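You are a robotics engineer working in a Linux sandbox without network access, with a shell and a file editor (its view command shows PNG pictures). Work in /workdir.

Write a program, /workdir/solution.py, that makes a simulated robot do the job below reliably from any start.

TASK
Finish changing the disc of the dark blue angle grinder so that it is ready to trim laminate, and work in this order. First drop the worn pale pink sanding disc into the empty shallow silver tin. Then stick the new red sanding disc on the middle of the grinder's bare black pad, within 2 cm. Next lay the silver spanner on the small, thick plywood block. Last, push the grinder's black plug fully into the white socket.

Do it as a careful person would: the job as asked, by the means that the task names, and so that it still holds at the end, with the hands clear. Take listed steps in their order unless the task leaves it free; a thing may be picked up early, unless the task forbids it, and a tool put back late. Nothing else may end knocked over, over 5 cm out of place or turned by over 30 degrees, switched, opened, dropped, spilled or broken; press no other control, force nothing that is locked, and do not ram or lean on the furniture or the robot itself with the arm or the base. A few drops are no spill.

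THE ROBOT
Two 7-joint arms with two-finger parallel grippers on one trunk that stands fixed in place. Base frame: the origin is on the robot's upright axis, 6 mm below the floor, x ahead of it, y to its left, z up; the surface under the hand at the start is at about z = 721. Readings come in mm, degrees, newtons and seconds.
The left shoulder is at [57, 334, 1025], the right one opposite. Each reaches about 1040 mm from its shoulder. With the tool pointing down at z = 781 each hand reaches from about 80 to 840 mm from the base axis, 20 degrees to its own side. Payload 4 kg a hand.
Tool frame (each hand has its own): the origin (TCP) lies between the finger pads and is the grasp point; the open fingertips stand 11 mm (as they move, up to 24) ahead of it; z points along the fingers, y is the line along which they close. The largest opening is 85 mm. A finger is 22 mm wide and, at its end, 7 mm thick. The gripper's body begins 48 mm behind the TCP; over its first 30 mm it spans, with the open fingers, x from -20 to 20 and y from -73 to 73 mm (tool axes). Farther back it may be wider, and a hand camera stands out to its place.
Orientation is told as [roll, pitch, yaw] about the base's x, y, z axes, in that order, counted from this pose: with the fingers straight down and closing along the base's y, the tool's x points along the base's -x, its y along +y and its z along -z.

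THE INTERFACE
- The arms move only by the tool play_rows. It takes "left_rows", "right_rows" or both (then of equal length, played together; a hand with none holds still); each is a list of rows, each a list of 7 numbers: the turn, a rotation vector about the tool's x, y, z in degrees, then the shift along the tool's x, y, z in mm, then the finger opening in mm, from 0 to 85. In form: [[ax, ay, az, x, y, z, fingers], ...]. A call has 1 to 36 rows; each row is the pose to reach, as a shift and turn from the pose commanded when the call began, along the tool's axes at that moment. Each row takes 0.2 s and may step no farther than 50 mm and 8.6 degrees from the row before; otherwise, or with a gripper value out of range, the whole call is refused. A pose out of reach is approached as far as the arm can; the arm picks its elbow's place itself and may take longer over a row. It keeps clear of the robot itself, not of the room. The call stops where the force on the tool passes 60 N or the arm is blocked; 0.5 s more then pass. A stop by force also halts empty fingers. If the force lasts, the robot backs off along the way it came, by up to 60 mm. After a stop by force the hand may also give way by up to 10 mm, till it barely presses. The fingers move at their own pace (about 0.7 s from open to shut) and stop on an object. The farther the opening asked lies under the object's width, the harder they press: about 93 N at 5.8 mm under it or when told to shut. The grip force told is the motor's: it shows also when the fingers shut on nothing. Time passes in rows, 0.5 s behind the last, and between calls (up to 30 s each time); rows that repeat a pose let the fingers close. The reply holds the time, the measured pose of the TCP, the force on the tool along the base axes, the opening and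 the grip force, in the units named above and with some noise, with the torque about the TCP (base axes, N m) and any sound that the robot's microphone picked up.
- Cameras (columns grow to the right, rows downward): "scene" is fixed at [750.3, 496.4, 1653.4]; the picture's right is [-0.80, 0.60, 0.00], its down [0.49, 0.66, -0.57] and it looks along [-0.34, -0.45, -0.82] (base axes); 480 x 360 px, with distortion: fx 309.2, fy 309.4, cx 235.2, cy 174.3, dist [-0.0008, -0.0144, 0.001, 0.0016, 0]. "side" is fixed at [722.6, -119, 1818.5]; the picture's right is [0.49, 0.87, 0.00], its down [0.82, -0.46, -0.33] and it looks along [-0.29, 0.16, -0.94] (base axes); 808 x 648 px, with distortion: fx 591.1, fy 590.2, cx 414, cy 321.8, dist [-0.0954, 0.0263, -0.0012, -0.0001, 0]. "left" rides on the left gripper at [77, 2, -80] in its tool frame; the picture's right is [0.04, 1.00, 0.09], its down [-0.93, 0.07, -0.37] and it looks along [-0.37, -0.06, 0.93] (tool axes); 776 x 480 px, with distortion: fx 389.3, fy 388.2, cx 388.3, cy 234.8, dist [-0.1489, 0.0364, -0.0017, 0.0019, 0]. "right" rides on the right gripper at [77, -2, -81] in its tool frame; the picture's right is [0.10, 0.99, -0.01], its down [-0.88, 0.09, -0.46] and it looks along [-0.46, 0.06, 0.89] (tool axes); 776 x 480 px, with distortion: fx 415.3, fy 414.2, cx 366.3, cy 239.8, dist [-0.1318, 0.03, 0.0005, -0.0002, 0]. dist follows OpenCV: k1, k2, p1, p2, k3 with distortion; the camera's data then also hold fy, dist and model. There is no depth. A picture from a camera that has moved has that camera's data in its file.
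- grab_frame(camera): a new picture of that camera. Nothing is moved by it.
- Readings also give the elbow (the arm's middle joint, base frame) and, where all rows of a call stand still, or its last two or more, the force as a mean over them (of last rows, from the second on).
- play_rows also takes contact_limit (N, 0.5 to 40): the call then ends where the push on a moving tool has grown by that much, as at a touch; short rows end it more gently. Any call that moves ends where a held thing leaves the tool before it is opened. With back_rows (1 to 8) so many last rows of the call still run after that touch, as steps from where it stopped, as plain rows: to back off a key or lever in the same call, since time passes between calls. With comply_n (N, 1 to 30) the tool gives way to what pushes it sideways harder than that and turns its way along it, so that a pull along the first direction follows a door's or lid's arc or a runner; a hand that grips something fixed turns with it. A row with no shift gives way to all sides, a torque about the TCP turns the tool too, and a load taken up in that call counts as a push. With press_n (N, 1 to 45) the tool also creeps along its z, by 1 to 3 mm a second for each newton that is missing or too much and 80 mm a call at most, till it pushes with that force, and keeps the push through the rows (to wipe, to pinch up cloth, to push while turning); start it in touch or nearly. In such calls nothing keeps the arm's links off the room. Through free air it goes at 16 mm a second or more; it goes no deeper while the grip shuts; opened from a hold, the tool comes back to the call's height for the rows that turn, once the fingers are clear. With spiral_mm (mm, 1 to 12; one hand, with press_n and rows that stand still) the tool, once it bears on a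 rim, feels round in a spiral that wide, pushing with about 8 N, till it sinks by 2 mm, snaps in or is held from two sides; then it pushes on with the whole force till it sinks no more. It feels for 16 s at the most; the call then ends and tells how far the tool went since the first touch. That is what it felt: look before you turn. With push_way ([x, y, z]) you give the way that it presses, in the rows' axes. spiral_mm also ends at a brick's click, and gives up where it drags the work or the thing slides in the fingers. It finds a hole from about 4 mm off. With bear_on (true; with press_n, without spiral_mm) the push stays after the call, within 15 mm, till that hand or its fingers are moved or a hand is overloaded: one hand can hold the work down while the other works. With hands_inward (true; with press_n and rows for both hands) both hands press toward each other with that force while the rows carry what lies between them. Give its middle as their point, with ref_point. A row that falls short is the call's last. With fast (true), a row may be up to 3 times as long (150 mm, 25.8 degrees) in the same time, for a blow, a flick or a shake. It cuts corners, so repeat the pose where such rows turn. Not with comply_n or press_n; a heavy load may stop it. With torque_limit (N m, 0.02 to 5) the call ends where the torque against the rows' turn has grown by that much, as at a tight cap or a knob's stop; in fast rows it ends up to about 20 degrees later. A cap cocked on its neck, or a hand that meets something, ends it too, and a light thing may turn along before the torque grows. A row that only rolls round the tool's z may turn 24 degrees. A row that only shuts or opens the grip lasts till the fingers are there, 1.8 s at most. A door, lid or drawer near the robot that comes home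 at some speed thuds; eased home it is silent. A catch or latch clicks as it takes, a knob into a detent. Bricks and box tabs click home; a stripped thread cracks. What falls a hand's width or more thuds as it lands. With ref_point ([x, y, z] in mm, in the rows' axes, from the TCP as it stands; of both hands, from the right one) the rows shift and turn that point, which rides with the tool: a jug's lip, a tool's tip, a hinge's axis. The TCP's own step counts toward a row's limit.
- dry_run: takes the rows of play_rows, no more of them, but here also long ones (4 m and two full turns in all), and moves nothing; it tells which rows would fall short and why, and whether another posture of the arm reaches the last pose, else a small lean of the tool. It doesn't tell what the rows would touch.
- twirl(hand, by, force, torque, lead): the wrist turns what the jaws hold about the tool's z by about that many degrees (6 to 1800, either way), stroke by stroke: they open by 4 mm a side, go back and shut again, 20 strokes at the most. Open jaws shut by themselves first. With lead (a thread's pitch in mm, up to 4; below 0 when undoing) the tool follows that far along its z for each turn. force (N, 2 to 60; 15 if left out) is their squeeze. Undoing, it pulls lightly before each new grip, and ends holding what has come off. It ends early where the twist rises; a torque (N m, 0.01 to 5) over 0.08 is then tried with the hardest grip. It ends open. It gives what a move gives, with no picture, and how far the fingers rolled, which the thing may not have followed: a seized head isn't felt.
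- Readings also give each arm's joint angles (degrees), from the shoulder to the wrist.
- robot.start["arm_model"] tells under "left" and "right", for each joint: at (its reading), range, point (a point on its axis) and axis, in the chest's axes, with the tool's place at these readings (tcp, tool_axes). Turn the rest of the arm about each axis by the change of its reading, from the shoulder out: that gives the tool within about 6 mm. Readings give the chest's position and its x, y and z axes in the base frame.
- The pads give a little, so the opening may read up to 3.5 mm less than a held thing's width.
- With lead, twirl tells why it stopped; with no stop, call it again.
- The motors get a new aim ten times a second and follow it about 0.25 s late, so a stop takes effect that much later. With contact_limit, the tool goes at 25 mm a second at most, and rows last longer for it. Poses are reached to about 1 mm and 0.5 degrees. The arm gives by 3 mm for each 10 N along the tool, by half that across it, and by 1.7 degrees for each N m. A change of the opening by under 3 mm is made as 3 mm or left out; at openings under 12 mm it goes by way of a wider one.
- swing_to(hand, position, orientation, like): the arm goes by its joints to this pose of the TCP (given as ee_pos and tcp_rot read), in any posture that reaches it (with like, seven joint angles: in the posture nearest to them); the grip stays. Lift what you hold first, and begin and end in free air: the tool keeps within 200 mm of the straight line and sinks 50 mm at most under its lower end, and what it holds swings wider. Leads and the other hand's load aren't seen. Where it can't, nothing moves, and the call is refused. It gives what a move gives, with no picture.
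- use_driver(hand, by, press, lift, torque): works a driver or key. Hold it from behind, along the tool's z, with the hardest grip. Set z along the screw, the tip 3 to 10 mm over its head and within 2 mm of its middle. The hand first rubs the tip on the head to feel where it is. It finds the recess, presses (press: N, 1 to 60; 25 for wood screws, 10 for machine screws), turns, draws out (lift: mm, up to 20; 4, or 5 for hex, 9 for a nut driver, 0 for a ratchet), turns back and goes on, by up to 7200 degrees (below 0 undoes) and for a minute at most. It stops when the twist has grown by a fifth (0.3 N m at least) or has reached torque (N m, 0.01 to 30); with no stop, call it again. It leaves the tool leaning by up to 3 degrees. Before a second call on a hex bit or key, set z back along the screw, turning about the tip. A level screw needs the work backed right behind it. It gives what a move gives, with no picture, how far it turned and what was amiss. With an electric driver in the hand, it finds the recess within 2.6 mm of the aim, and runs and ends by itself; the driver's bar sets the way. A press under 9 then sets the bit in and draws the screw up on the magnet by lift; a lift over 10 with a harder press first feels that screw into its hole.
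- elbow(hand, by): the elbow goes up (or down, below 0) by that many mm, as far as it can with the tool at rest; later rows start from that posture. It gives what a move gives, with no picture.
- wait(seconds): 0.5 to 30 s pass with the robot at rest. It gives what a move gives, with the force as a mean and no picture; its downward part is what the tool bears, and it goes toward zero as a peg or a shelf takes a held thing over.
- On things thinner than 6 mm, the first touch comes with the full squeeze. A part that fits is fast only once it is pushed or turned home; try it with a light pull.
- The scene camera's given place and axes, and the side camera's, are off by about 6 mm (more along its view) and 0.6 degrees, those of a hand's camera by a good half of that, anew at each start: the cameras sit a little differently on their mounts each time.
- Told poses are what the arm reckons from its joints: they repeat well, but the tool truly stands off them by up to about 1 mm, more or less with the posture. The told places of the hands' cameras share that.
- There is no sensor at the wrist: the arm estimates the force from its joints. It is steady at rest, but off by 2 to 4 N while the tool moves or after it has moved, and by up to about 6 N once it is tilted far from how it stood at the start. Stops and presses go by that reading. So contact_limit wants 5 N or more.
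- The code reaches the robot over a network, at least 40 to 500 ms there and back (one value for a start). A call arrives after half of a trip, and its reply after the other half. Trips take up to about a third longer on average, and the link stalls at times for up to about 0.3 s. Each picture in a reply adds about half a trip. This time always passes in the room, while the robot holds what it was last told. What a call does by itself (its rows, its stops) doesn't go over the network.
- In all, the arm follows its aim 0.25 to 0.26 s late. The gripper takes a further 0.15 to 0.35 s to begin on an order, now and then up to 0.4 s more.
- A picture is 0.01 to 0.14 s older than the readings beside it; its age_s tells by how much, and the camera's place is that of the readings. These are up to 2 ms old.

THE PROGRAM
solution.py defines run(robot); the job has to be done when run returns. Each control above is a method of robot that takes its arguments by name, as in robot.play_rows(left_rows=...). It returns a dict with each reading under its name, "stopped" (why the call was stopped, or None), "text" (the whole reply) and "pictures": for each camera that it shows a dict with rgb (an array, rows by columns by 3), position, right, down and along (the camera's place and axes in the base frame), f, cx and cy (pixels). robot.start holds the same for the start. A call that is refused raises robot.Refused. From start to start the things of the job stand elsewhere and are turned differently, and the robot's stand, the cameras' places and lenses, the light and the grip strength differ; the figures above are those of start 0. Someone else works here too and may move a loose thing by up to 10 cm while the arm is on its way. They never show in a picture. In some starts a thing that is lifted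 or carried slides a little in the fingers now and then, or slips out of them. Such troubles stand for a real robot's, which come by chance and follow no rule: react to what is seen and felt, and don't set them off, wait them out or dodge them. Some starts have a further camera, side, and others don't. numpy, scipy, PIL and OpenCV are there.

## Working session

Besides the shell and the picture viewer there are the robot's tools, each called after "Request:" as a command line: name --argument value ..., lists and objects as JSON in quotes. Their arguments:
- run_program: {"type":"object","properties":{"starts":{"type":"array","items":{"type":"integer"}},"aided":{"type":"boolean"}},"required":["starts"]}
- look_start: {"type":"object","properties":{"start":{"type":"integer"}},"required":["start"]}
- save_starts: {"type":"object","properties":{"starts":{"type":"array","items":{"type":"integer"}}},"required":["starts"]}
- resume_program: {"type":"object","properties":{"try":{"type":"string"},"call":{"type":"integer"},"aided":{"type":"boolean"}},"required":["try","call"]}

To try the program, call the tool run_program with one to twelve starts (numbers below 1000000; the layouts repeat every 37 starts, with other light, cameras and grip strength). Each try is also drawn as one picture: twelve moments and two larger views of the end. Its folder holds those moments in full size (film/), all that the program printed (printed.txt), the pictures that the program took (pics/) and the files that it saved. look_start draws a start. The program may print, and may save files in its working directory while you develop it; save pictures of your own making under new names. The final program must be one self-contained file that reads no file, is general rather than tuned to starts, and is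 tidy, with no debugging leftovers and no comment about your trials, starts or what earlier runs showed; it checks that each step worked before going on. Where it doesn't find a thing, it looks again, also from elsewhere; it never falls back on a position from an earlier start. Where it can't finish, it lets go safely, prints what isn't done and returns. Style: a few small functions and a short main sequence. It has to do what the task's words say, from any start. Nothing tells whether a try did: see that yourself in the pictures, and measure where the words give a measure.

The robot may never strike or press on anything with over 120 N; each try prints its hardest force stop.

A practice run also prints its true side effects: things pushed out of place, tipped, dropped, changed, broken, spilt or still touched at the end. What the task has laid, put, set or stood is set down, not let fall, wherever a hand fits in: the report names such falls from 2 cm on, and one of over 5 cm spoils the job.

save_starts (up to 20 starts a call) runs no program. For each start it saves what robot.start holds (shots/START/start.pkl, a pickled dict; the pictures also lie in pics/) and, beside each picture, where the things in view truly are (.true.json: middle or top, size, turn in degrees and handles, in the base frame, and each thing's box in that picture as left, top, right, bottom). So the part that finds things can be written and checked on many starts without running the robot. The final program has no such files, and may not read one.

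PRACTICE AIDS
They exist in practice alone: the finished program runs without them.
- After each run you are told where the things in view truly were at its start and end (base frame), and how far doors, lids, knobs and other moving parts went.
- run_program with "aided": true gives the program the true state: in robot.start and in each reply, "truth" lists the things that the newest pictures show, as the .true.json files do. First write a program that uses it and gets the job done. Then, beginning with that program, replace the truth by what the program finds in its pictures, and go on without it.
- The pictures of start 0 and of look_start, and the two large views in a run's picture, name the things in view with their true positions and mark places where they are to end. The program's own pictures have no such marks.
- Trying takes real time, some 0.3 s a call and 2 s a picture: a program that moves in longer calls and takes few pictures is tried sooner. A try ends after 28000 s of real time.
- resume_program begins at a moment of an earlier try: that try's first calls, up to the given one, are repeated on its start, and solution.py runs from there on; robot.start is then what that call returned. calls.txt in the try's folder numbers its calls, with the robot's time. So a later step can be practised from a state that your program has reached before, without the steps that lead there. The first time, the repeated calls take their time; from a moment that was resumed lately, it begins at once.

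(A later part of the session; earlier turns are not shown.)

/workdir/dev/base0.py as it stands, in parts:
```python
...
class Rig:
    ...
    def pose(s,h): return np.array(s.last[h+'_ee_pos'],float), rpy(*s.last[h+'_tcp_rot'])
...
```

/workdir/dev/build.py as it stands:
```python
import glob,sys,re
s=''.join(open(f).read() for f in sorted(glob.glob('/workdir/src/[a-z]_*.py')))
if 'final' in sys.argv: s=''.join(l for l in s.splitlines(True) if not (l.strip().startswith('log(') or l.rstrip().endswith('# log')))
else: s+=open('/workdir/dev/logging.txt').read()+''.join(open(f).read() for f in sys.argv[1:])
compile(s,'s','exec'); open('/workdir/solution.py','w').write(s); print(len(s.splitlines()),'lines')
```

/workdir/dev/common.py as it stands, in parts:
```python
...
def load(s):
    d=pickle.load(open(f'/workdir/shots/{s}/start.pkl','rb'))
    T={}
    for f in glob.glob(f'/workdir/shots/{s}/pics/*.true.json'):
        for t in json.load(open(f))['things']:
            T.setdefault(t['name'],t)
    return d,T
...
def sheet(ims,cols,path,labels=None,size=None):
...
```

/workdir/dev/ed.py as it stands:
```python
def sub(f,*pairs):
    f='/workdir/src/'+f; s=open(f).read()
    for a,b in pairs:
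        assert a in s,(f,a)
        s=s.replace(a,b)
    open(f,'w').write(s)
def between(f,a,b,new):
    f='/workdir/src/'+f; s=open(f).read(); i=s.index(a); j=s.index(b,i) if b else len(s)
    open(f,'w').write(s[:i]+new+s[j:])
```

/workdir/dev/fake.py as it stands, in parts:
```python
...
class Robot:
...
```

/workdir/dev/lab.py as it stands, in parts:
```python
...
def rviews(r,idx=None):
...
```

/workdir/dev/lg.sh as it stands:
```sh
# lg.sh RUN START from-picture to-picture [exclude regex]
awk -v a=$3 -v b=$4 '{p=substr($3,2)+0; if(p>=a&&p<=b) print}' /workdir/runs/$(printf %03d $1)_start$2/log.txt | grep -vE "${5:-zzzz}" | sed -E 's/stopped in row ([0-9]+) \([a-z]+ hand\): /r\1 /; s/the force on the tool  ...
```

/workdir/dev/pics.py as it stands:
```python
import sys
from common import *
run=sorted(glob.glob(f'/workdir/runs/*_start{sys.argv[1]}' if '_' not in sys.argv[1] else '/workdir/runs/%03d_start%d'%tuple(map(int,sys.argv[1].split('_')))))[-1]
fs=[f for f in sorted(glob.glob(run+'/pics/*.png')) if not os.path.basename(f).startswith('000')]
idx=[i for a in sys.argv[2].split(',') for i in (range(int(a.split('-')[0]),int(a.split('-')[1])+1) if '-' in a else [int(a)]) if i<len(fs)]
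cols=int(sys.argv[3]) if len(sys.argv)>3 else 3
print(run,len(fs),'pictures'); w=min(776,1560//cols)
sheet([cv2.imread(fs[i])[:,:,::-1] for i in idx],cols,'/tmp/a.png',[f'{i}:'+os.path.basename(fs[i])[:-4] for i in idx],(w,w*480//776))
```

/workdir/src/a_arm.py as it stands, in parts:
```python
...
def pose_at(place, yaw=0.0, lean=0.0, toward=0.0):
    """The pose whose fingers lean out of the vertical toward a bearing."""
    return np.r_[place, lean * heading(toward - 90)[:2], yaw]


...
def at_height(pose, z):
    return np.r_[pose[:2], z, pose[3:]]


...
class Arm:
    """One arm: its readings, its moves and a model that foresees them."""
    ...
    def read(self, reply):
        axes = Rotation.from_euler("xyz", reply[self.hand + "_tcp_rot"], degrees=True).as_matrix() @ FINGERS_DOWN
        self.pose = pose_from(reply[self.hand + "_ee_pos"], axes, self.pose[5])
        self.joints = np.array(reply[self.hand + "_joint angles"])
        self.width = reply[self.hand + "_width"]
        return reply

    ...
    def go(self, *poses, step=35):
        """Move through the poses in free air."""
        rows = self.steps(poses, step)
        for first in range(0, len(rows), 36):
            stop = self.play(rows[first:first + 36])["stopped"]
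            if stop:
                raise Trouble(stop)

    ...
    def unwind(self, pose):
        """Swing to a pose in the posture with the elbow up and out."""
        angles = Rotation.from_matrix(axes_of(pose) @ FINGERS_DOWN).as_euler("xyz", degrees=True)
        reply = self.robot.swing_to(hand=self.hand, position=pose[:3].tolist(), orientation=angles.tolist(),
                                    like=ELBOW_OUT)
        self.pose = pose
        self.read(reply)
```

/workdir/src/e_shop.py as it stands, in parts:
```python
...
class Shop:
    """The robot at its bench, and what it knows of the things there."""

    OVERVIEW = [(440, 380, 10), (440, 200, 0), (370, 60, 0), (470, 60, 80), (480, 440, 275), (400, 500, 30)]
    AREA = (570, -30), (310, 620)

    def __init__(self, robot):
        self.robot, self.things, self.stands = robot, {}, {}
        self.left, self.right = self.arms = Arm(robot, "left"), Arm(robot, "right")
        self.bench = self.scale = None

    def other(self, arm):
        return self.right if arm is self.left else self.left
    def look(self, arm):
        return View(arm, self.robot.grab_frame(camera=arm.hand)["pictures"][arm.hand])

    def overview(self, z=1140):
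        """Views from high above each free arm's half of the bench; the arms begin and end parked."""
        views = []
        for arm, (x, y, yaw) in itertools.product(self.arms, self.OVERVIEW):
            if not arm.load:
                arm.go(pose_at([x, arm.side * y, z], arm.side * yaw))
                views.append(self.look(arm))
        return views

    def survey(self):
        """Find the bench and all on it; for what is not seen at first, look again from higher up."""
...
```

```bash
cd /workdir && sh dev/lg.sh 20 48 12 20; sh dev/lg.sh 20 48 26 40 "choose left .... ..... 9|choose r"; echo; sh dev/lg.sh 20 46 30 38 choose; cd dev; python3 pics.py 20_48 14,15,19,27,28,29 3
```

```text
 59 c30 p12 find grinder pad 12 [685.6 438.4 810.3] 0.36 0.80 scale 0.99
 59 c30 p12 find grinder 12 [528.5 442.9 758.1] 0.22 0.40 scale 0.99
 59 c30 p12 find grinder 12 [577.6 439.1 760.7] 0.12 0.54 scale 0.99
 59 c30 p12 find worn disc 12 [511.1 -21.7 831.5] 0.60 0.80 scale 0.95
 59 c30 p12 stand [526 -18 831]
 59 c30 p12 find new disc 12 [503.8 162.1 786.3] 0.84 0.99 scale 0.95
 59 c30 p12 stand [504 162 786]
 59 c30 p12 find shallow tin 12 [741 -45.1 767.9] 0.49 0.66 scale 0.97
 59 c30 p12 find screw tub 12 [ 675.9 -185.9 795.4] 0.50 0.87 scale 0.96
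 59 c30 p12 find glue bottle 12 [612.2 338.6 726.3] 0.36 0.60 scale 0.92
 59 c30 p12 find plywood block 12 [403.4 203.7 734.8] 0.73 0.93 scale 1.01
 59 c30 p12 find socket 12 [ 369.3 -306.5 758.1] 0.65 0.91 scale 0.95
 59 c30 p12 find spanner 12 [648.1 122.3 722.1] 0.40 0.76 scale 1.00
 59 c30 p12 flips [((-0.73), (0.92), (0.009)), ((0.73), (0.89), (0.022))]
 59 c30 p12 find plug 12 [ 438.1 -120.4 742.6] 0.34 0.89 scale 0.97
 59 c30 p12 choose left [ 457 23 1004 -3 -4 -40] cost 5 gap 94 (18) play 16
 87 c32 p13 choose left [ 457 -67 1004 3 -4 40] cost 6 gap 141 (13) play 33
 92 c34 p14 choose left [ 523 -91 1004 5 1 100] cost 3 gap 141 (5) play 16
 96 c36 p15 find worn disc 3 [511.4 -20.4 831.5] 0.41 0.61 scale 0.95
 98 c37 p15 choose left [429 -89 953 55 -65 130] cost 162 gap 3 (5) play 14
 103 c39 p16 stayed worn disc [-1.2 -0.9] 0.32
 106 c40 p16 choose left [ 524 -89 1004 5 1 100] cost 2 gap 32 (2) play 16
 111 c42 p17 choose left [ 458 -65 1004 3 -4 40] cost 5 gap 143 (13) play 33
 115 c44 p18 choose left [ 458 25 1004 -3 -4 -40] cost 3 gap 140 (13) play 20
 120 c46 p19 find worn disc 3 [511.2 -20.8 832 ] 0.45 0.63 scale 0.95
 120 c46 p19 choose left [408 -39 953 15 -84 100] cost 113 gap 5 (5) play 11
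 128 c48 p20 stayed worn disc [-6.6 -4.4] 0.75
 143 c56 p20 choose left [733 -45 880 0 -30 90] cost 0 gap 24 (14) play 36
 147 c58 p20 truth used sanding disc [509.0, -19.0, 824.0] -> [764.0, -45.0, 825.0] yaw 84.0 tilt 60
 147 c58 p20 load [756.7 -48.1 840.8] w 1.2
 188 c72 p26 choose left [450 117 959 3 -4 40] cost 7 gap 107 (5) play 42
 193 c74 p27 choose left [438 186 959 -2 -5 -20] cost 2 gap 87 (18) play 40
 197 c76 p28 find new disc 3 [503.4 164.1 785.3] 0.66 0.98 scale 0.95
 197 c76 p28 on pad [-182.2 -274.3 -25 ]
 200 c77 p28 choose left [455 248 922 -66 -38 30] cost 101 gap 3 (6) play 12
 205 c79 p29 stayed new disc [-2.6 1.1] 0.35
 207 c80 p29 choose left [438 188 958 -2 -5 -20] cost 2 gap 86 (18) play 25
 212 c82 p30 choose left [450 119 958 3 -4 40] cost 6 gap 106 (18) play 44
 217 c84 p31 choose left [538 103 958 4 2 120] cost 2 gap 103 (5) play 35
 221 c86 p32 find new disc 3 [503.3 163.9 785.5] 0.72 0.97 scale 0.95
 221 c86 p32 choose left [470 255 922 -71 -26 20] cost 84 gap 8 (6) play 12
 228 c88 p33 stayed new disc [-0.8 -0.8] 0.39
 234 c91 p33  left [485.4 212.9 812.2 -71.1 -26.2 20.1] w 0.0 F [-0.7, 2.7, 0.5] r3 the held thing left the tool
 234 c91 p33 TROUBLE new disc the fingers missed the new disc
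 241 c94 p33 choose left [438 188 958 -2 -5 -20] cost 1 gap 72 (18) play 31
 246 c96 p33 truth new coarse disc [503.0, 165.0, 779.0] -> [510.0, 146.0, 779.0] yaw 90.0 tilt 0
 246 c96 p34 choose left [450 119 958 3 -4 40] cost 6 gap 106 (18) play 44
 250 c98 p35 choose left [538 103 958 4 2 120] cost 2 gap 103 (5) play 35
 255 c100 p36 find new disc 3 [510.2 144 785.8] 0.73 0.96 scale 0.95
 255 c100 p36 on pad [-175.4 -294.5 -24.5]
 257 c101 p36 choose left [423 94 907 43 -74 120] cost 54 gap 6 (6) play 22
 261 c103 p37 stayed new disc [-0.6 -1.5] 0.35
 264 c104 p37 choose left [498 75 959 5 -1 80] cost 20 gap 72 (2) play 41
 269 c106 p38 choose left [457 99 959 3 -4 40] cost 5 gap 107 (5) play 48
 273 c108 p39 choose left [444 168 959 -2 -5 -20] cost 3 gap 92 (18) play 36
 277 c110 p40 find new disc 3 [510.6 144 786 ] 0.73 0.97 scale 0.95
 277 c110 p40 choose left [425 95 916 40 -69 120] cost 51 gap 9 (6) play 24

 236 c106 p32 find spanner 3 [662.1 15.1 711.2] 0.28 0.58 scale 0.90
 236 c106 p32 on block [-171.4 -139.5 -11.8]
 243 c109 p33 stayed spanner [-0.3 0.4] 0.52
 254 c111 p33  left [662.2 15.2 734.1 0 -0 135.4] w 40.4 F [-0.6, 1.4, 1.3] r11 touch
 254 c111 p33 land True -2.9
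 266 c116 p33 truth spanner [660.0, 17.0, 715.0] -> [535.0, 193.0, 835.0] yaw -63.0 tilt 7
 266 c116 p33 load [533.7 194.3 831.7] w 12.0
 266 c116 p34 stayed plywood block [0.5 0.6] 0.68
 277 c118 p34  left [531.9 197.2 753.2 -7 -3.6 296.9] w 12.0 F [0.5, 1.2, -0.2] r10 touch
 277 c118 p34 land True -6.3
 292 c125 p34 truth spanner [535.0, 193.0, 835.0] -> [535.0, 192.0, 731.0] yaw -63.0 tilt 1
 300 c129 p37 find spanner 3 [592.2 214.3 711.3] 0.20 0.23 scale 0.90
 300 c129 p37 find spanner 3 [527.6 218.4 711.3] 0.19 0.39 scale 0.88
 300 c129 p37 find spanner 3 [443.5 133.7 728.1] 0.15 0.18 scale 0.89
 300 c129 p37 on block [ 23.7 6.6 -11.8]
 314 c133 p38 stayed spanner [1.1 1.2] 0.14
/workdir/runs/020_start48 58 pictures
```

View /tmp/a.png

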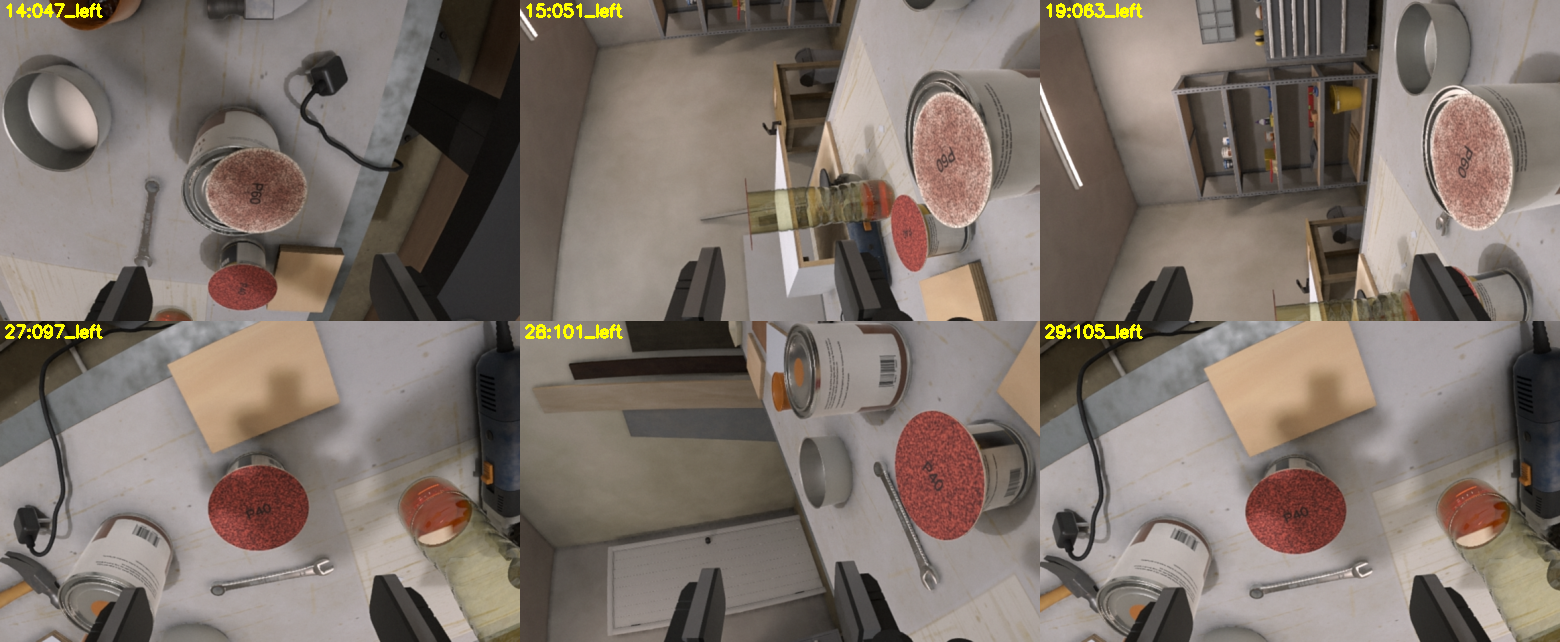

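```bash
cd /workdir && sh dev/lg.sh 20 53 24 29 "choose left .... .... .9[5-9]"; echo; sh dev/lg.sh 20 60 39 50 "choose|flips"; echo; grep -h "find plug\|spiral\|press\|snap" runs/020_start{46,67}/log.txt | cut -c1-110 | head -24; sh dev/lg.sh 20 46 38 60 "choose|plug|flips" | head -22
```

```text
 168 c67 p24 find new disc 3 [523.4 61.3 767.3] 0.47 0.99 scale 0.93
 168 c67 p24 on pad [-151 -286.7 -26.6]
 170 c68 p24 choose left [434 10 888 43 -74 120] cost 105 gap 3 (6) play 27
 178 c70 p25 stayed new disc [-0.8 -0.4] 0.97
 192 c78 p25 choose left [639 361 906 -22 -61 70] cost 38 gap 7 (7) play 13
 200 c80 p25 truth new coarse disc [523.0, 61.0, 766.0] -> [670.0, 349.0, 891.0] yaw 47.0 tilt 25
 200 c80 p25 load [677.1 346.4 888.3] w 1.1
 200 c80 p26 stayed grinder pad [1.6 1 ] 0.89
 209 c84 p26  left [621.4 367.7 818.2 -22.2 -61.2 69.9] w 14.1 F [1.8, 0.3, -1.8] r14 touch
 212 c86 p26 choose left [607 347 991 0 -5 0] cost 4 gap 62 (18) play 18
 218 c88 p26 truth new coarse disc [670.0, 349.0, 891.0] -> [658.0, 352.0, 797.0] yaw 46.0 tilt 0
 218 c88 p27 choose left [642 286 991 4 -2 60] cost 17 gap 12 (18) play 27
 222 c90 p28 choose left [712 286 991 4 2 120] cost 27 gap 12 (18) play 10
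 226 c92 p29 find new disc 3 [658 352.3 797.8] 0.57 0.85 scale 0.95
 226 c92 p29 on pad [-16.4 4.3 3.8]
 229 c93 p29 choose left [658 352 882 0 0 150] cost 14 gap 12 (14) play 31
 235 c96 p29  left [657.7 352.2 821 0.1 0.2 149.9] w 0.0 F [-1.8, 0.6, 1.3] r11 touch
 236 c97 p29 choose left [ 420 480 1140 0 -0 70] cost 0 gap 64 (18) play 17
 243 c99 p29 choose left [667 -9 878 2 -5 20] cost 53 gap 25 (18) play 23

 343 c139 p41 find plug 4 [ 392.3 -237.6 726.3] 0.18 0.87 scale 0.96
 343 c139 p41 in socket [ 1 104.6 -12.7] [-0.4 -0.63 0.67]
 351 c142 p42 stayed plug [-0.2 0.7] 0.85
 359 c145 p42 TROUBLE plug the fingers missed the plug
 382 c156 p46 find plug 4 [ 392.2 -237.2 725.9] 0.20 0.86 scale 0.95
 382 c156 p46 in socket [ 0.9 105 -13.1] [-0.4 -0.63 0.67]
 393 c159 p47 stayed plug [-0.2 0.7] 0.81
 402 c162 p47 TROUBLE plug the fingers missed the plug

   51 c30 p12 find plug 12 [ 520.7 -201.1  737.8] 0.27 0.95 scale 0.98
  433 c181 p54 find plug 4 [ 521.5 -200.3  737.3] 0.20 0.87 scale 0.99
  466 c193 p56 spiral [ 1.3  0.7 16.9]
  469 c194 p56    . right [ 452.6 -421.6  779.4   -2.9   30.9    4.8] w 34.0 F [-8.9, 0.7, 43.4] snap 
  469 c194 p56 press [ 1.5  0.9 12.2]
  492 c206 p60 find plug 4 [ 440.1 -434.3  741. ] 0.10 0.40 scale 0.99
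  547 c232 p72 find plug 12 [ 439.8 -424.1  760.6] 0.15 0.97 scale 0.97
  565 c240 p76 find plug 4 [ 438.5 -429.4  749.8] 0.12 0.55 scale 1.01
  565 c240 p76 find plug 12 [480.4 352.5 727.8] 0.08 0.49 scale 0.99
  565 c240 p76 find plug 12 [ 578.1 -285.2  725.9] 0.06 0.48 scale 0.98
  565 c240 p76 find plug 12 [586.3 344.4 727.3] 0.04 0.31 scale 0.99
  590 c250 p80 find plug 4 [ 440.4 -423.3  760.2] 0.09 0.85 scale 0.98
   54 c30 p12 find plug 12 [ 502.3 -352.2  804.3] 0.28 0.94 scale 1.09
  447 c176 p51 find plug 4 [ 502.7 -351.9  805.7] 0.18 0.90 scale 1.10
  477 c188 p53 spiral [-1.   0.9 24. ]
  480 c189 p53    . right [ 357.2 -545.   852.1   -0.1    0.  -185.3] w 38.0 F [-7.3, 4.0, 44.3] snap 
  480 c189 p53 press [ 0.5  0.6 12. ]
  504 c201 p57 find plug 4 [ 360.  -547.6  832. ] 0.07 0.48 scale 1.09
  504 c201 p57 find plug 4 [ 242.5 -426.8  810. ] 0.04 0.30 scale 1.10
  504 c201 p57 find plug 4 [ 248.3 -506.2  811.9] 0.03 0.34 scale 1.09
  555 c226 p69 find plug 12 [ 356.7 -546.3  837.9] 0.26 0.96 scale 1.10
  572 c234 p73 find plug 4 [ 356.8 -557.1  810.6] 0.09 0.34 scale 1.10
  572 c234 p73 find plug 4 [ 247.7 -505.6  807.1] 0.03 0.35 scale 1.10
  572 c234 p73 find plug 12 [ 283.1 -399.3  806.4] 0.18 0.53 scale 1.09
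 314 c133 p38 stayed spanner [1.1 1.2] 0.14
 331 c141 p41 find spanner 3 [532.8 192.3 728.1] 0.21 0.64 scale 0.89
 331 c141 p41 find spanner 3 [591.9 214.5 711.5] 0.19 0.25 scale 0.88
 331 c141 p41 find spanner 3 [478.6 219.1 711.4] 0.16 0.21 scale 0.88
 342 c144 p42 stayed spanner [ 0.1 -0.1] 0.57
 354 c146 p42  left [531.8 195.4 739.7 -7 -3.9 298.5] w 85.2 F [0.3, 0.8, 0.8] r16 touch
 354 c146 p42 land True 8.1
 362 c151 p42 truth spanner [535.0, 192.0, 731.0] -> [536.0, 192.0, 833.0] yaw -61.0 tilt 0
 362 c151 p42 truth plywood block [533.0, 197.0, 720.0] -> [565.0, 211.0, 720.0] yaw 87.0 tilt 0
 362 c151 p42 load [533.9 194.3 843.9] w 11.6
 362 c151 p43 stayed plywood block [ 0.8 -1 ] 0.07
 372 c154 p43 truth spanner [536.0, 192.0, 833.0] -> [524.0, 150.0, 893.0] yaw 82.0 tilt 9
 372 c154 p43 load [523.4 144.2 903.2] w 11.6
 375 c156 p44 truth spanner [524.0, 150.0, 893.0] -> [498.0, 166.0, 892.0] yaw 42.0 tilt 9
 375 c156 p44 load [493.9 161.7 902.5] w 11.6
 379 c158 p45 truth spanner [498.0, 166.0, 892.0] -> [491.0, 212.0, 893.0] yaw -18.0 tilt 9
 379 c158 p45 load [485.5 212.4 902.5] w 11.6
 379 c158 p46 find plywood block 3 [563.9 210.3 725.2] 0.06 0.59 scale 0.90
 383 c160 p46 truth spanner [491.0, 212.0, 893.0] -> [567.0, 206.0, 836.0] yaw -62.0 tilt 19
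 383 c160 p46 load [560.8 208.7 845.1] w 11.6
 383 c160 p47 stayed plywood block [0.8 0.3] 0.79
 393 c162 p47  left [554.8 213.3 756.6 -7.3 -22.9 -63 ] w 11.6 F [0.9, -2.4, 0.2] r8 touch
```

```bash
cd /workdir && sed -n '50,58p' runs/020_start59/calls.txt | cut -c1-260; sh dev/lg.sh 20 59 16 21 | grep choose; sed -n '143,146p' runs/020_start60/calls.txt | cut -c1-260;  sh dev/lg.sh 20 60 41 42 | grep choose; cd dev; python3 - <<'E'
from lab import *
V=rviews('20_59',[16,17,18])+rviews('20_60',[37,39,41])
sheet([v.rgb for v in V],3,'/tmp/a.png',[v.i for v in V],(520,322))
E
```

```text
50 146.2 s play_rows
51 146.7 s grab_frame
52 149.2 s play_rows
53 151.3 s play_rows
54 153.8 s play_rows
55 158.7 s play_rows
56 159.2 s grab_frame
57 162.7 s play_rows
58 163.3 s grab_frame
 134 c47 p16 choose left [782 -12 966 0 -30 90] cost 0 gap 20 (5) play 27
 154 c54 p18 choose left [ 695 -12 1007 0 -20 0] cost 75 gap 75 (13) play 32
 159 c56 p19 choose left [ 695 -12 1007 0 -20 0] cost 68 gap 102 (5) play 33
 163 c58 p20 choose left [ 701 27 1007 -7 -19 -20] cost 48 gap 77 (18) play 25
 173 c63 p21 choose left [ 420 480 1140 0 -0 70] cost 5 gap 49 (18) play 16
 179 c64 p21 choose right [717 -47 951 7 -19 20] cost 74 gap 46 (5) play 10
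143 352.4 s play_rows
144 357.6 s play_rows
145 359.1 s play_rows
146 360.7 s play_rows
 346 c140 p41 choose right [ 399 -259 860 19 6 -182] cost 120 gap 9 (29) play 23
 365 c148 p42 choose right [ 404 -307 899 5 1 -260] cost 5 gap 93 (29) play 27
```

View /tmp/a.png

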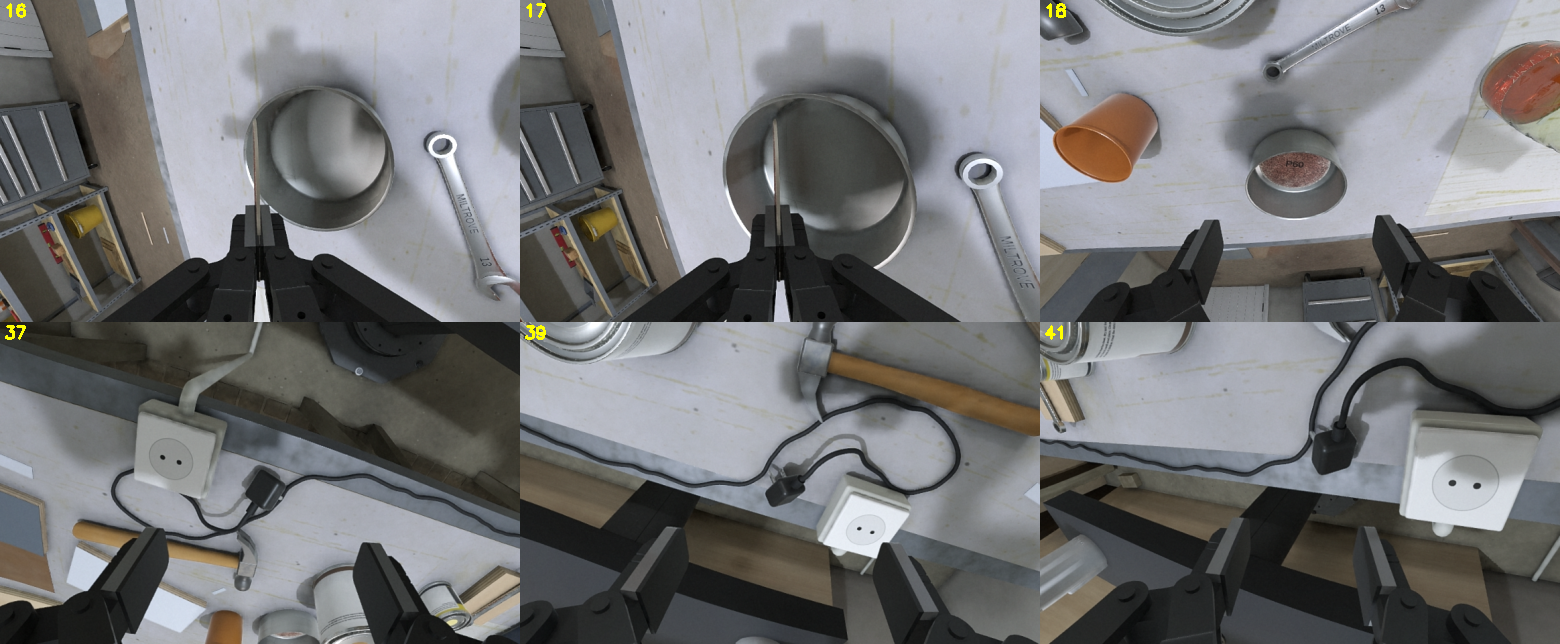

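```bash
cd /workdir/dev && cat > x_survey.txt <<'E'

EXTRA=[(450,400,1190,10,35,-90),(420,300,1190,0,30,180),(430,130,1190,0,30,90),(520,250,1170,60,25,-30),(440,350,1170,-50,20,-50)]
def run(robot):
    shop=Shop(robot)
    for arm in shop.arms:
        arm.go(at_height(arm.pose, max(arm.pose[2], 1100)))
        arm.unwind(pose_at([430, arm.side * 280, 1120]))
        arm.go(pose_at([450, arm.side * 450, 1140], arm.side * 30))
    shop.overview()
    for arm in shop.arms:
        home=arm.pose; s=arm.side
        for x,y,z,yaw,lean,tw in EXTRA:
            p=pose_at([x,s*y,z],s*yaw,lean,s*tw); arm.go(p); shop.look(arm); log(arm.hand,(arm.pose-p).round(1),arm.joints.round())
        arm.go(home)
E
cat > q4.py <<'E'
import sys; sys.argv=['x','99']
src=open('fake.py').read().split('for s in [int(a)')[0]; exec(src); exec(open('x_survey.txt').read())
r=Robot(load(0)[0]); Shop.look=lambda s,a:0
log=lambda *a:print(*a)
f0=Arm.follow
def f(s,q,p):
    o=f0(s,q,p)
    if o[2][0]>3: print('miss',o[2],p)
    return o
Arm.follow=f
run(r); print(r.m['left'].limits)
E
python3 q4.py | cut -c1-150 | tail -30
```

```text
miss [68.34] [[ 427.5  -325.   1190.      8.75   22.5    -2.5 ]]
miss [109.94] [[ 423.75 -312.5  1190.      4.38   26.25   -1.25]]
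miss [161.09] [[ 420. -300. 1190.    0.   30.    0.]]
right [0. 0. 0. 0. 0. 0.] [-11.  36. -41.  39.  13. 117. 158.]
miss [121.5] [[ 421.67 -271.67 1190.     -5.     25.      0.  ]]
miss [89.31] [[ 423.33 -243.33 1190.    -10.     20.      0.  ]]
miss [70.52] [[ 425. -215. 1190.  -15.   15.    0.]]
miss [61.42] [[ 426.67 -186.67 1190.    -20.     10.      0.  ]]
miss [59.99] [[ 428.33 -158.33 1190.    -25.      5.      0.  ]]
miss [64.29] [[ 430. -130. 1190.  -30.   -0.    0.]]
right [0. 0. 0. 0. 0. 0.] [ 34.  31. -22.  47.  34. 117. 139.]
miss [23.83] [[ 436.43 -138.57 1188.57  -26.96   -1.55   -4.29]]
right [0. 0. 0. 0. 0. 0.] [ -5.   5.  -8.  84. -11.  69. 119.]
miss [24.56] [[ 482.67 -296.67 1170.     13.82  -17.55   -8.67]]
miss [69.4] [[ 477.33 -303.33 1170.     14.    -16.96   -1.33]]
miss [114.06] [[ 472.   -310.   1170.     14.19  -16.37    6.  ]]
miss [158.55] [[ 466.67 -316.67 1170.     14.38  -15.79   13.33]]
miss [202.88] [[ 461.33 -323.33 1170.     14.57  -15.2    20.67]]
miss [246.99] [[ 456.   -330.   1170.     14.76  -14.61   28.  ]]
miss [290.8] [[ 450.67 -336.67 1170.     14.94  -14.03   35.33]]
miss [334.11] [[ 445.33 -343.33 1170.     15.13  -13.44   42.67]]
miss [376.49] [[ 440.   -350.   1170.     15.32  -12.86   50.  ]]
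right [ 0.  0.  0.  0. -0.  0.] [-48.   3. -32.  84. -16.  85. 175.]
miss [337.69] [[ 436.92 -361.54 1167.69   14.14  -11.87   43.85]]
miss [295.61] [[ 433.85 -373.08 1165.38   12.96  -10.88   37.69]]
miss [220.63] [[ 430.77 -384.62 1163.08   11.79   -9.89   31.54]]
miss [78.06] [[ 427.69 -396.15 1160.77   10.61   -8.9    25.38]]
miss [16.05] [[ 424.62 -407.69 1158.46    9.43   -7.91   19.23]]
[[-175. -126. -175.    2. -175. -117. -175.]
 [ 175.  126.  175.  145.  175.  117.  175.]]
```

```bash
cd /workdir/dev && sed -i 's/^EXTRA=.*/EXTRA=[(400,300,1170,20,25,0),(450,150,1180,100,30,0),(520,230,1180,180,40,0),(450,380,1180,260,30,0)]/' x_survey.txt && python3 q4.py | cut -c1-150 | tail -12; python3 build.py x_survey.txt
```

```text
miss [8.26] [[ 400.   -366.67 1160.      0.    -16.67  -23.33]]
miss [11.32] [[ 400.   -333.33 1165.      0.    -20.83  -21.67]]
miss [7.2] [[ 400. -300. 1170.    0.  -25.  -20.]]
right [ 0.  0.  0.  0. -0.  0.] [-51. -19. -36. 100. -18.  72. 175.]
right [ 0. -0.  0.  0. -0.  0.] [-79. -37. -59.  91. -41.  79.  95.]
right [ 0.  0.  0. -0.  0.  0.] [-98. -44. -53.  98. -62.  77.  40.]
right [0. 0. 0. 0. 0. 0.] [-121.  -38.  -48.   97.  -57.   96.  -16.]
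miss [19.22] [[ 403.03 -492.73 1142.42    0.     -1.82  -43.94]]
miss [51.05] [[ 401.52 -496.36 1141.21   -0.     -0.91  -36.97]]
miss [79.19] [[ 400. -500. 1140.    0.   -0.  -30.]]
[[-175. -126. -175.    2. -175. -117. -175.]
 [ 175.  126.  175.  145.  175.  117.  175.]]
1128 lines
```

```bash
cd /workdir/dev && python3 - <<'E'
from ed import *
sub('e_shop.py',("""    OVERVIEW = [(440, 380, 10), (440, 200, 0), (370, 60, 0), (470, 60, 80), (480, 440, 275), (400, 500, 30)]
""","""    # x, y, yaw and forward lean of the left hand; the leaning views tell how deep the camera sits on its mount
    OVERVIEW = [(440, 380, 10, 0), (440, 200, 0, 0), (370, 60, 0, 0), (470, 60, 80, 0), (520, 130, 110, 25),
                (600, 230, 180, 38), (540, 350, 250, 25), (480, 440, 275, 0), (400, 500, 30, 0)]
"""),
("for arm, (x, y, yaw) in","for arm, (x, y, yaw, lean) in"),
("pose_at([x, arm.side * y, z], arm.side * yaw))","pose_at([x, arm.side * y, z + lean], arm.side * yaw, lean))"))
E
cat > x_survey.txt <<'E'

def run(robot):
    shop=Shop(robot)
    shop.take_stock=lambda v:0
    shop.survey()
    for a in shop.arms: log(a.hand,a.joints.round())
E
cat > q4.py <<'E'
import sys; sys.argv=['x','99']
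src=open('fake.py').read().split('for s in [int(a)')[0]; exec(src); exec(open('x_survey.txt').read())
r=Robot(load(0)[0]); Shop.look=lambda s,a:print(a.hand,a.pose.round(),a.joints.round())
log=lambda *a:0
f0=Arm.follow
def f(s,q,p):
    o=f0(s,q,p)
    if o[2][0]>3: print('miss',o[2],p)
    return o
Arm.follow=f
run(r)
E
python3 q4.py | cut -c1-150 | tail -30
```

```text
left [ 440.  380. 1140.    0.   -0.   10.] [-57.  26. -81.  77.  26.  97. 151.]
left [ 440.  200. 1140.    0.   -0.   -0.] [-26.  27. -76.  74.  26.  98. 136.]
left [ 370.   60. 1140.    0.   -0.   -0.] [ -1.  26. -71.  72.  25.  98. 116.]
left [ 470.   60. 1140.    0.   -0.   80.] [ 11.  31. -46.  56.  22. 101.  51.]
left [ 520.  130. 1165.    0.  -25.  110.] [  1.  13. -40.  78.  25.  73.  28.]
left [ 600.  230. 1178.    0.  -38.  180.] [ -6.   8. -26.  86.  19.  51. -26.]
left [ 540.  350. 1165.    0.  -25.  250.] [-17.   5. -15.  85.   0.  65. -68.]
left [ 480.  440. 1140.    0.   -0.  275.] [-20.  17.  -8.  69.   2.  94. -82.]
left [ 400.  500. 1140.    0.   -0.   30.] [-61.  13. -45.  78.   9.  92. 167.]
right [ 440. -380. 1140.    0.    0.  -10.] [-57.  26. -81.  77.  26.  97. 151.]
right [ 440. -200. 1140.    0.   -0.   -0.] [-26.  27. -76.  74.  26.  98. 136.]
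right [ 370.  -60. 1140.    0.   -0.   -0.] [ -1.  26. -71.  72.  25.  98. 116.]
right [ 470.  -60. 1140.    0.   -0.  -80.] [ 11.  31. -46.  56.  22. 101.  51.]
right [ 520. -130. 1165.   -0.  -25. -110.] [  1.  13. -40.  78.  25.  73.  28.]
right [ 600. -230. 1178.    0.  -38. -180.] [ -6.   8. -26.  86.  19.  51. -26.]
right [ 540. -350. 1165.   -0.  -25. -250.] [-17.   5. -15.  85.   0.  65. -68.]
right [ 480. -440. 1140.    0.   -0. -275.] [-20.  17.  -8.  69.   2.  94. -82.]
right [ 400. -500. 1140.    0.   -0.  -30.] [-61.  13. -45.  78.   9.  92. 167.]
```

```bash
cd /workdir/dev && python3 - <<'E'
from ed import *
sub('e_shop.py',("(520, 130, 110, 25)","(560, 120, 110, 22)"),("(600, 230, 180, 38), (540, 350, 250, 25)","(670, 230, 180, 35), (620, 350, 250, 25)"))
E
python3 q4.py | cut -c1-150 | head -10; python3 build.py x_survey.txt
```

```text
left [ 440.  380. 1140.    0.   -0.   10.] [-57.  26. -81.  77.  26.  97. 151.]
left [ 440.  200. 1140.    0.   -0.   -0.] [-26.  27. -76.  74.  26.  98. 136.]
left [ 370.   60. 1140.    0.   -0.   -0.] [ -1.  26. -71.  72.  25.  98. 116.]
left [ 470.   60. 1140.    0.   -0.   80.] [ 11.  31. -46.  56.  22. 101.  51.]
left [ 560.  120. 1162.   -0.  -22.  110.] [  4.  21. -38.  68.  27.  78.  29.]
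left [ 670.  230. 1175.    0.  -35.  180.] [ -3.  20. -24.  71.  21.  58. -23.]
left [ 620.  350. 1165.    0.  -25.  250.] [-11.  17. -12.  71.   3.  68. -70.]
left [ 480.  440. 1140.   -0.   -0.  275.] [-18.  17.  -5.  69.   1.  94. -81.]
left [ 400.  500. 1140.    0.   -0.   30.] [-57.  12. -39.  78.   8.  92. 169.]
right [ 440. -380. 1140.    0.    0.  -10.] [-57.  26. -81.  77.  26.  97. 151.]
1122 lines
```

Request:
run_program --starts '[48,59,67,40,46]' --aided true

```text
start 48: the program ran to its end; ended at 72 s after 42 calls; force stops 0; side effects: none; picture: runs/021_start48/film.png
truly, at the start (base frame, mm): used sanding disc middle [509.0, -19.0, 824.0], turned 89.0 degrees; shallow tin middle [742.0, -42.0, 736.0], turned 168.0 degrees; new coarse disc middle [503.0, 165.0, 779.0], turned 89.0 degrees; grinder pad face top [681.0, 441.0, 807.0], turned 89.0 degrees; spanner middle [646.0, 126.0, 715.0], turned 81.0 degrees; plywood block middle [402.0, 206.0, 721.0], turned 90.0 degrees; grinder plug middle [444.0, -114.0, 727.0], turned 121.0 degrees; socket middle [369.0, -305.0, 741.0], turned 89.0 degrees; glue spreader middle [610.0, 341.0, 973.0], turned 152.0 degrees; cut-off glue bottle middle [610.0, 341.0, 842.0], turned 127.0 degrees; claw hammer middle [533.0, -308.0, 725.0], turned 96.0 degrees; wood stain tin middle [529.0, -14.0, 768.0], turned 89.0 degrees; small wax polish tin middle [503.0, 165.0, 745.0], turned 89.0 degrees; amber screw tub middle [677.0, -183.0, 749.0], turned 103.0 degrees; laminate chip middle [617.0, -200.0, 712.0], turned -118.0 degrees; grinder switch middle [589.0, 411.0, 740.0], slid to 0.0 (shut 0.0, open 10.0)
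truly, at the end (base frame, mm): used sanding disc middle [509.0, -19.0, 824.0], turned 89.0 degrees; shallow tin middle [742.0, -42.0, 736.0], turned 168.0 degrees; new coarse disc middle [503.0, 165.0, 779.0], turned 89.0 degrees; grinder pad face top [681.0, 441.0, 807.0], turned 89.0 degrees; spanner middle [646.0, 126.0, 715.0], turned 81.0 degrees; plywood block middle [402.0, 206.0, 721.0], turned 90.0 degrees; grinder plug middle [444.0, -114.0, 727.0], turned 121.0 degrees; socket middle [369.0, -305.0, 741.0], turned 89.0 degrees; glue spreader middle [610.0, 341.0, 973.0], turned 152.0 degrees; cut-off glue bottle middle [610.0, 341.0, 842.0], turned 127.0 degrees; angle grinder middle [567.0, 443.0, 746.0], turned -1.0 degrees; grinder pad middle [681.0, 441.0, 801.0], turned to 0.0 degrees (shut 0.0, open 360.0)
truly, parts that move: grinder switch slides from 0 (shut) to 10 (open) mm: 0 at the start, 0 to 0 on the way, 0 at the end; grinder pad turns from 0 (shut) to 360 (open) degrees: 0 at the start, 0 to 0 on the way, 0 at the end

start 59: the program ran to its end; ended at 83 s after 42 calls; force stops 0; side effects: none; picture: runs/021_start59/film.png
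truly, at the start (base frame, mm): used sanding disc middle [532.0, -81.0, 928.0], turned 96.0 degrees; shallow tin middle [788.0, -13.0, 828.0], turned 87.0 degrees; new coarse disc middle [503.0, 127.0, 876.0], turned 96.0 degrees; grinder pad face top [670.0, 462.0, 909.0], turned 96.0 degrees; spanner middle [637.0, 35.0, 805.0], turned 121.0 degrees; plywood block middle [467.0, 271.0, 810.0], turned -1.0 degrees; grinder plug middle [499.0, -257.0, 824.0], turned 125.0 degrees; socket middle [410.0, -423.0, 836.0], turned 96.0 degrees; glue spreader middle [679.0, 263.0, 1096.0], turned 70.0 degrees; wood stain tin middle [555.0, -73.0, 864.0], turned 96.0 degrees; small wax polish tin middle [503.0, 127.0, 838.0], turned 96.0 degrees; cut-off glue bottle middle [679.0, 263.0, 948.0], turned 45.0 degrees; claw hammer middle [597.0, -406.0, 817.0], turned 102.0 degrees; grinder cord middle [353.0, 356.0, 806.0]; grinder switch middle [569.0, 415.0, 833.0], slid to 0.0 (shut 0.0, open 12.0); amber screw tub middle [732.0, -231.0, 843.0], turned 137.0 degrees
truly, at the end (base frame, mm): used sanding disc middle [532.0, -81.0, 928.0], turned 96.0 degrees; shallow tin middle [788.0, -13.0, 828.0], turned 87.0 degrees; new coarse disc middle [503.0, 127.0, 876.0], turned 96.0 degrees; grinder pad face top [670.0, 462.0, 909.0], turned 96.0 degrees; spanner middle [637.0, 35.0, 805.0], turned 121.0 degrees; plywood block middle [467.0, 271.0, 810.0], turned -1.0 degrees; grinder plug middle [499.0, -257.0, 824.0], turned 125.0 degrees; socket middle [410.0, -423.0, 836.0], turned 96.0 degrees; angle grinder middle [540.0, 449.0, 840.0], turned 6.0 degrees; grinder switch middle [569.0, 415.0, 833.0], slid to 0.0 (shut 0.0, open 12.0); grinder pad middle [670.0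, 462.0, 902.0], turned to 0.0 degrees (shut 0.0, open 360.0); grinder cord middle [353.0, 356.0, 806.0]; glue spreader middle [679.0, 263.0, 1096.0], turned 70.0 degrees; flat file middle [587.0, 540.0, 803.0], turned -171.0 degrees; cut-off glue bottle middle [679.0, 263.0, 948.0], turned 45.0 degrees; claw hammer middle [597.0, -406.0, 817.0], turned 102.0 degrees
truly, parts that move: grinder switch slides from 0 (shut) to 12 (open) mm: 0 at the start, 0 to 0 on the way, 0 at the end; grinder pad turns from 0 (shut) to 360 (open) degrees: 0 at the start, 0 to 0 on the way, 0 at the end

start 67: the program ran to its end; ended at 64 s after 42 calls; force stops 0; side effects: none; picture: runs/021_start67/film.png
truly, at the start (base frame, mm): used sanding disc middle [535.0, -236.0, 909.0], turned 85.0 degrees; shallow tin middle [812.0, -288.0, 811.0], turned 155.0 degrees; new coarse disc middle [543.0, -31.0, 857.0], turned 85.0 degrees; grinder pad face top [763.0, 262.0, 890.0], turned 85.0 degrees; spanner middle [754.0, -68.0, 788.0], turned 41.0 degrees; plywood block middle [544.0, 123.0, 793.0], turned 158.0 degrees; grinder plug middle [509.0, -347.0, 801.0], turned 126.0 degrees; socket middle [358.0, -545.0, 818.0], turned 85.0 degrees; wood stain tin middle [558.0, -233.0, 846.0], turned 85.0 degrees; claw hammer middle [539.0, -561.0, 800.0], turned 92.0 degrees; glue spreader middle [713.0, 58.0, 1089.0], turned 100.0 degrees; small wax polish tin middle [543.0, -31.0, 820.0], turned 85.0 degrees; amber screw tub middle [723.0, -403.0, 826.0], turned 130.0 degrees; grinder cord middle [431.0, 203.0, 790.0]; laminate chip middle [653.0, -466.0, 784.0], turned 48.0 degrees; cut-off glue bottle middle [713.0, 58.0, 936.0], turned 75.0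 degrees
truly, at the end (base frame, mm): used sanding disc middle [535.0, -236.0, 909.0], turned 85.0 degrees; shallow tin middle [812.0, -288.0, 811.0], turned 155.0 degrees; new coarse disc middle [543.0, -31.0, 857.0], turned 85.0 degrees; grinder pad face top [763.0, 262.0, 890.0], turned 85.0 degrees; spanner middle [754.0, -68.0, 788.0], turned 41.0 degrees; plywood block middle [544.0, 123.0, 793.0], turned 158.0 degrees; grinder plug middle [509.0, -347.0, 801.0], turned 126.0 degrees; socket middle [358.0, -545.0, 818.0], turned 85.0 degrees; claw hammer middle [539.0, -561.0, 800.0], turned 92.0 degrees; wood stain tin middle [558.0, -233.0, 846.0], turned 85.0 degrees; laminate chip middle [653.0, -466.0, 784.0], turned 48.0 degrees
truly, parts that move: grinder switch slides from 0 (shut) to 12 (open) mm: 0 at the start, 0 to 0 on the way, 0 at the end; grinder pad turns from 0 (shut) to 360 (open) degrees: 0 at the start, 0 to 0 on the way, 0 at the end

start 40: the program ran to its end; ended at 61 s after 42 calls; force stops 0; side effects: none; picture: runs/021_start40/film.png
truly, at the start (base frame, mm): used sanding disc middle [591.0, -128.0, 923.0], turned 93.0 degrees; shallow tin middle [796.0, -109.0, 825.0], turned -94.0 degrees; new coarse disc middle [570.0, 77.0, 878.0], turned 93.0 degrees; grinder pad face top [747.0, 400.0, 904.0], turned 93.0 degrees; spanner middle [819.0, 72.0, 802.0], turned -96.0 degrees; plywood block middle [508.0, 190.0, 807.0], turned -176.0 degrees; grinder plug middle [524.0, -239.0, 821.0], turned 36.0 degrees; socket middle [459.0, -459.0, 832.0], turned 93.0 degrees; glue spreader middle [695.0, 175.0, 1098.0], turned 164.0 degrees; wood stain tin middle [614.0, -121.0, 860.0], turned 93.0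 degrees; cut-off glue bottle middle [695.0, 175.0, 948.0], turned 139.0 degrees; grinder cord middle [455.0, 258.0, 806.0]; small wax polish tin middle [570.0, 77.0, 838.0], turned 93.0 degrees; claw hammer middle [643.0, -449.0, 814.0], turned 100.0 degrees; grinder switch middle [646.0, 358.0, 830.0], slid to 0.0 (shut 0.0, open 12.0); angle grinder middle [620.0, 393.0, 836.0], turned 3.0 degrees
truly, at the end (base frame, mm): used sanding disc middle [591.0, -128.0, 923.0], turned 93.0 degrees; shallow tin middle [796.0, -109.0, 825.0], turned -94.0 degrees; new coarse disc middle [570.0, 77.0, 878.0], turned 93.0 degrees; grinder pad face top [747.0, 400.0, 904.0], turned 93.0 degrees; spanner middle [819.0, 72.0, 802.0], turned -96.0 degrees; plywood block middle [508.0, 190.0, 807.0], turned -176.0 degrees; grinder plug middle [524.0, -239.0, 821.0], turned 36.0 degrees; socket middle [459.0, -459.0, 832.0], turned 93.0 degrees; angle grinder middle [620.0, 393.0, 836.0], turned 3.0 degrees; grinder cord middle [455.0, 258.0, 806.0]; grinder switch middle [646.0, 358.0, 830.0], slid to 0.0 (shut 0.0, open 12.0); claw hammer middle [643.0, -449.0, 814.0], turned 100.0 degrees; grinder pad middle [747.0, 400.0, 898.0], turned to 0.0 degrees (shut 0.0, open 360.0); flat file middle [683.0, 519.0, 800.0], turned -174.0 degrees; glue spreader middle [695.0, 175.0, 1098.0], turned 164.0 degrees
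truly, parts that move: grinder switch slides from 0 (shut) to 12 (open) mm: 0 at the start, 0 to 0 on the way, 0 at the end; grinder pad turns from 0 (shut) to 360 (open) degrees: 0 at the start, 0 to 0 on the way, 0 at the end

start 46: the program ran to its end; ended at 61 s after 42 calls; force stops 0; side effects: none; picture: runs/021_start46/film.png
truly, at the start (base frame, mm): used sanding disc middle [553.0, -124.0, 824.0], turned 95.0 degrees; shallow tin middle [747.0, -136.0, 736.0], turned 20.0 degrees; new coarse disc middle [529.0, 59.0, 780.0], turned 95.0 degrees; grinder pad face top [681.0, 352.0, 807.0], turned 95.0 degrees; spanner middle [660.0, 17.0, 715.0], turned 134.0 degrees; plywood block middle [533.0, 196.0, 720.0], turned 87.0 degrees; grinder plug middle [521.0, -200.0, 732.0], turned -139.0 degrees; socket middle [440.0, -423.0, 741.0], turned 95.0 degrees; glue spreader middle [654.0, 179.0, 952.0], turned 112.0 degrees; cut-off glue bottle middle [654.0, 179.0, 831.0], turned 87.0 degrees; wood stain tin middle [572.0, -118.0, 767.0], turned 95.0 degrees; claw hammer middle [603.0, -411.0, 726.0], turned 102.0 degrees; small wax polish tin middle [529.0, 59.0, 745.0], turned 95.0 degrees; grinder switch middle [591.0, 312.0, 740.0], slid to 0.0 (shut 0.0, open 10.0); grinder pad middle [681.0, 352.0, 801.0], turned to 0.0 degrees (shut 0.0, open 360.0); angle grinder middle [567.0, 342.0, 746.0], turned 5.0 degrees
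truly, at the end (base frame, mm): used sanding disc middle [553.0, -124.0, 824.0], turned 95.0 degrees; shallow tin middle [747.0, -136.0, 736.0], turned 20.0 degrees; new coarse disc middle [529.0, 59.0, 780.0], turned 95.0 degrees; grinder pad face top [681.0, 352.0, 807.0], turned 95.0 degrees; spanner middle [660.0, 17.0, 715.0], turned 134.0 degrees; plywood block middle [533.0, 196.0, 720.0], turned 87.0 degrees; grinder plug middle [521.0, -200.0, 732.0], turned -139.0 degrees; socket middle [440.0, -423.0, 741.0], turned 95.0 degrees
truly, parts that move: grinder switch slides from 0 (shut) to 10 (open) mm: 0 at the start, 0 to 0 on the way, 0 at the end; grinder pad turns from 0 (shut) to 360 (open) degrees: 0 at the start, 0 to 0 on the way, 0 at the end
```

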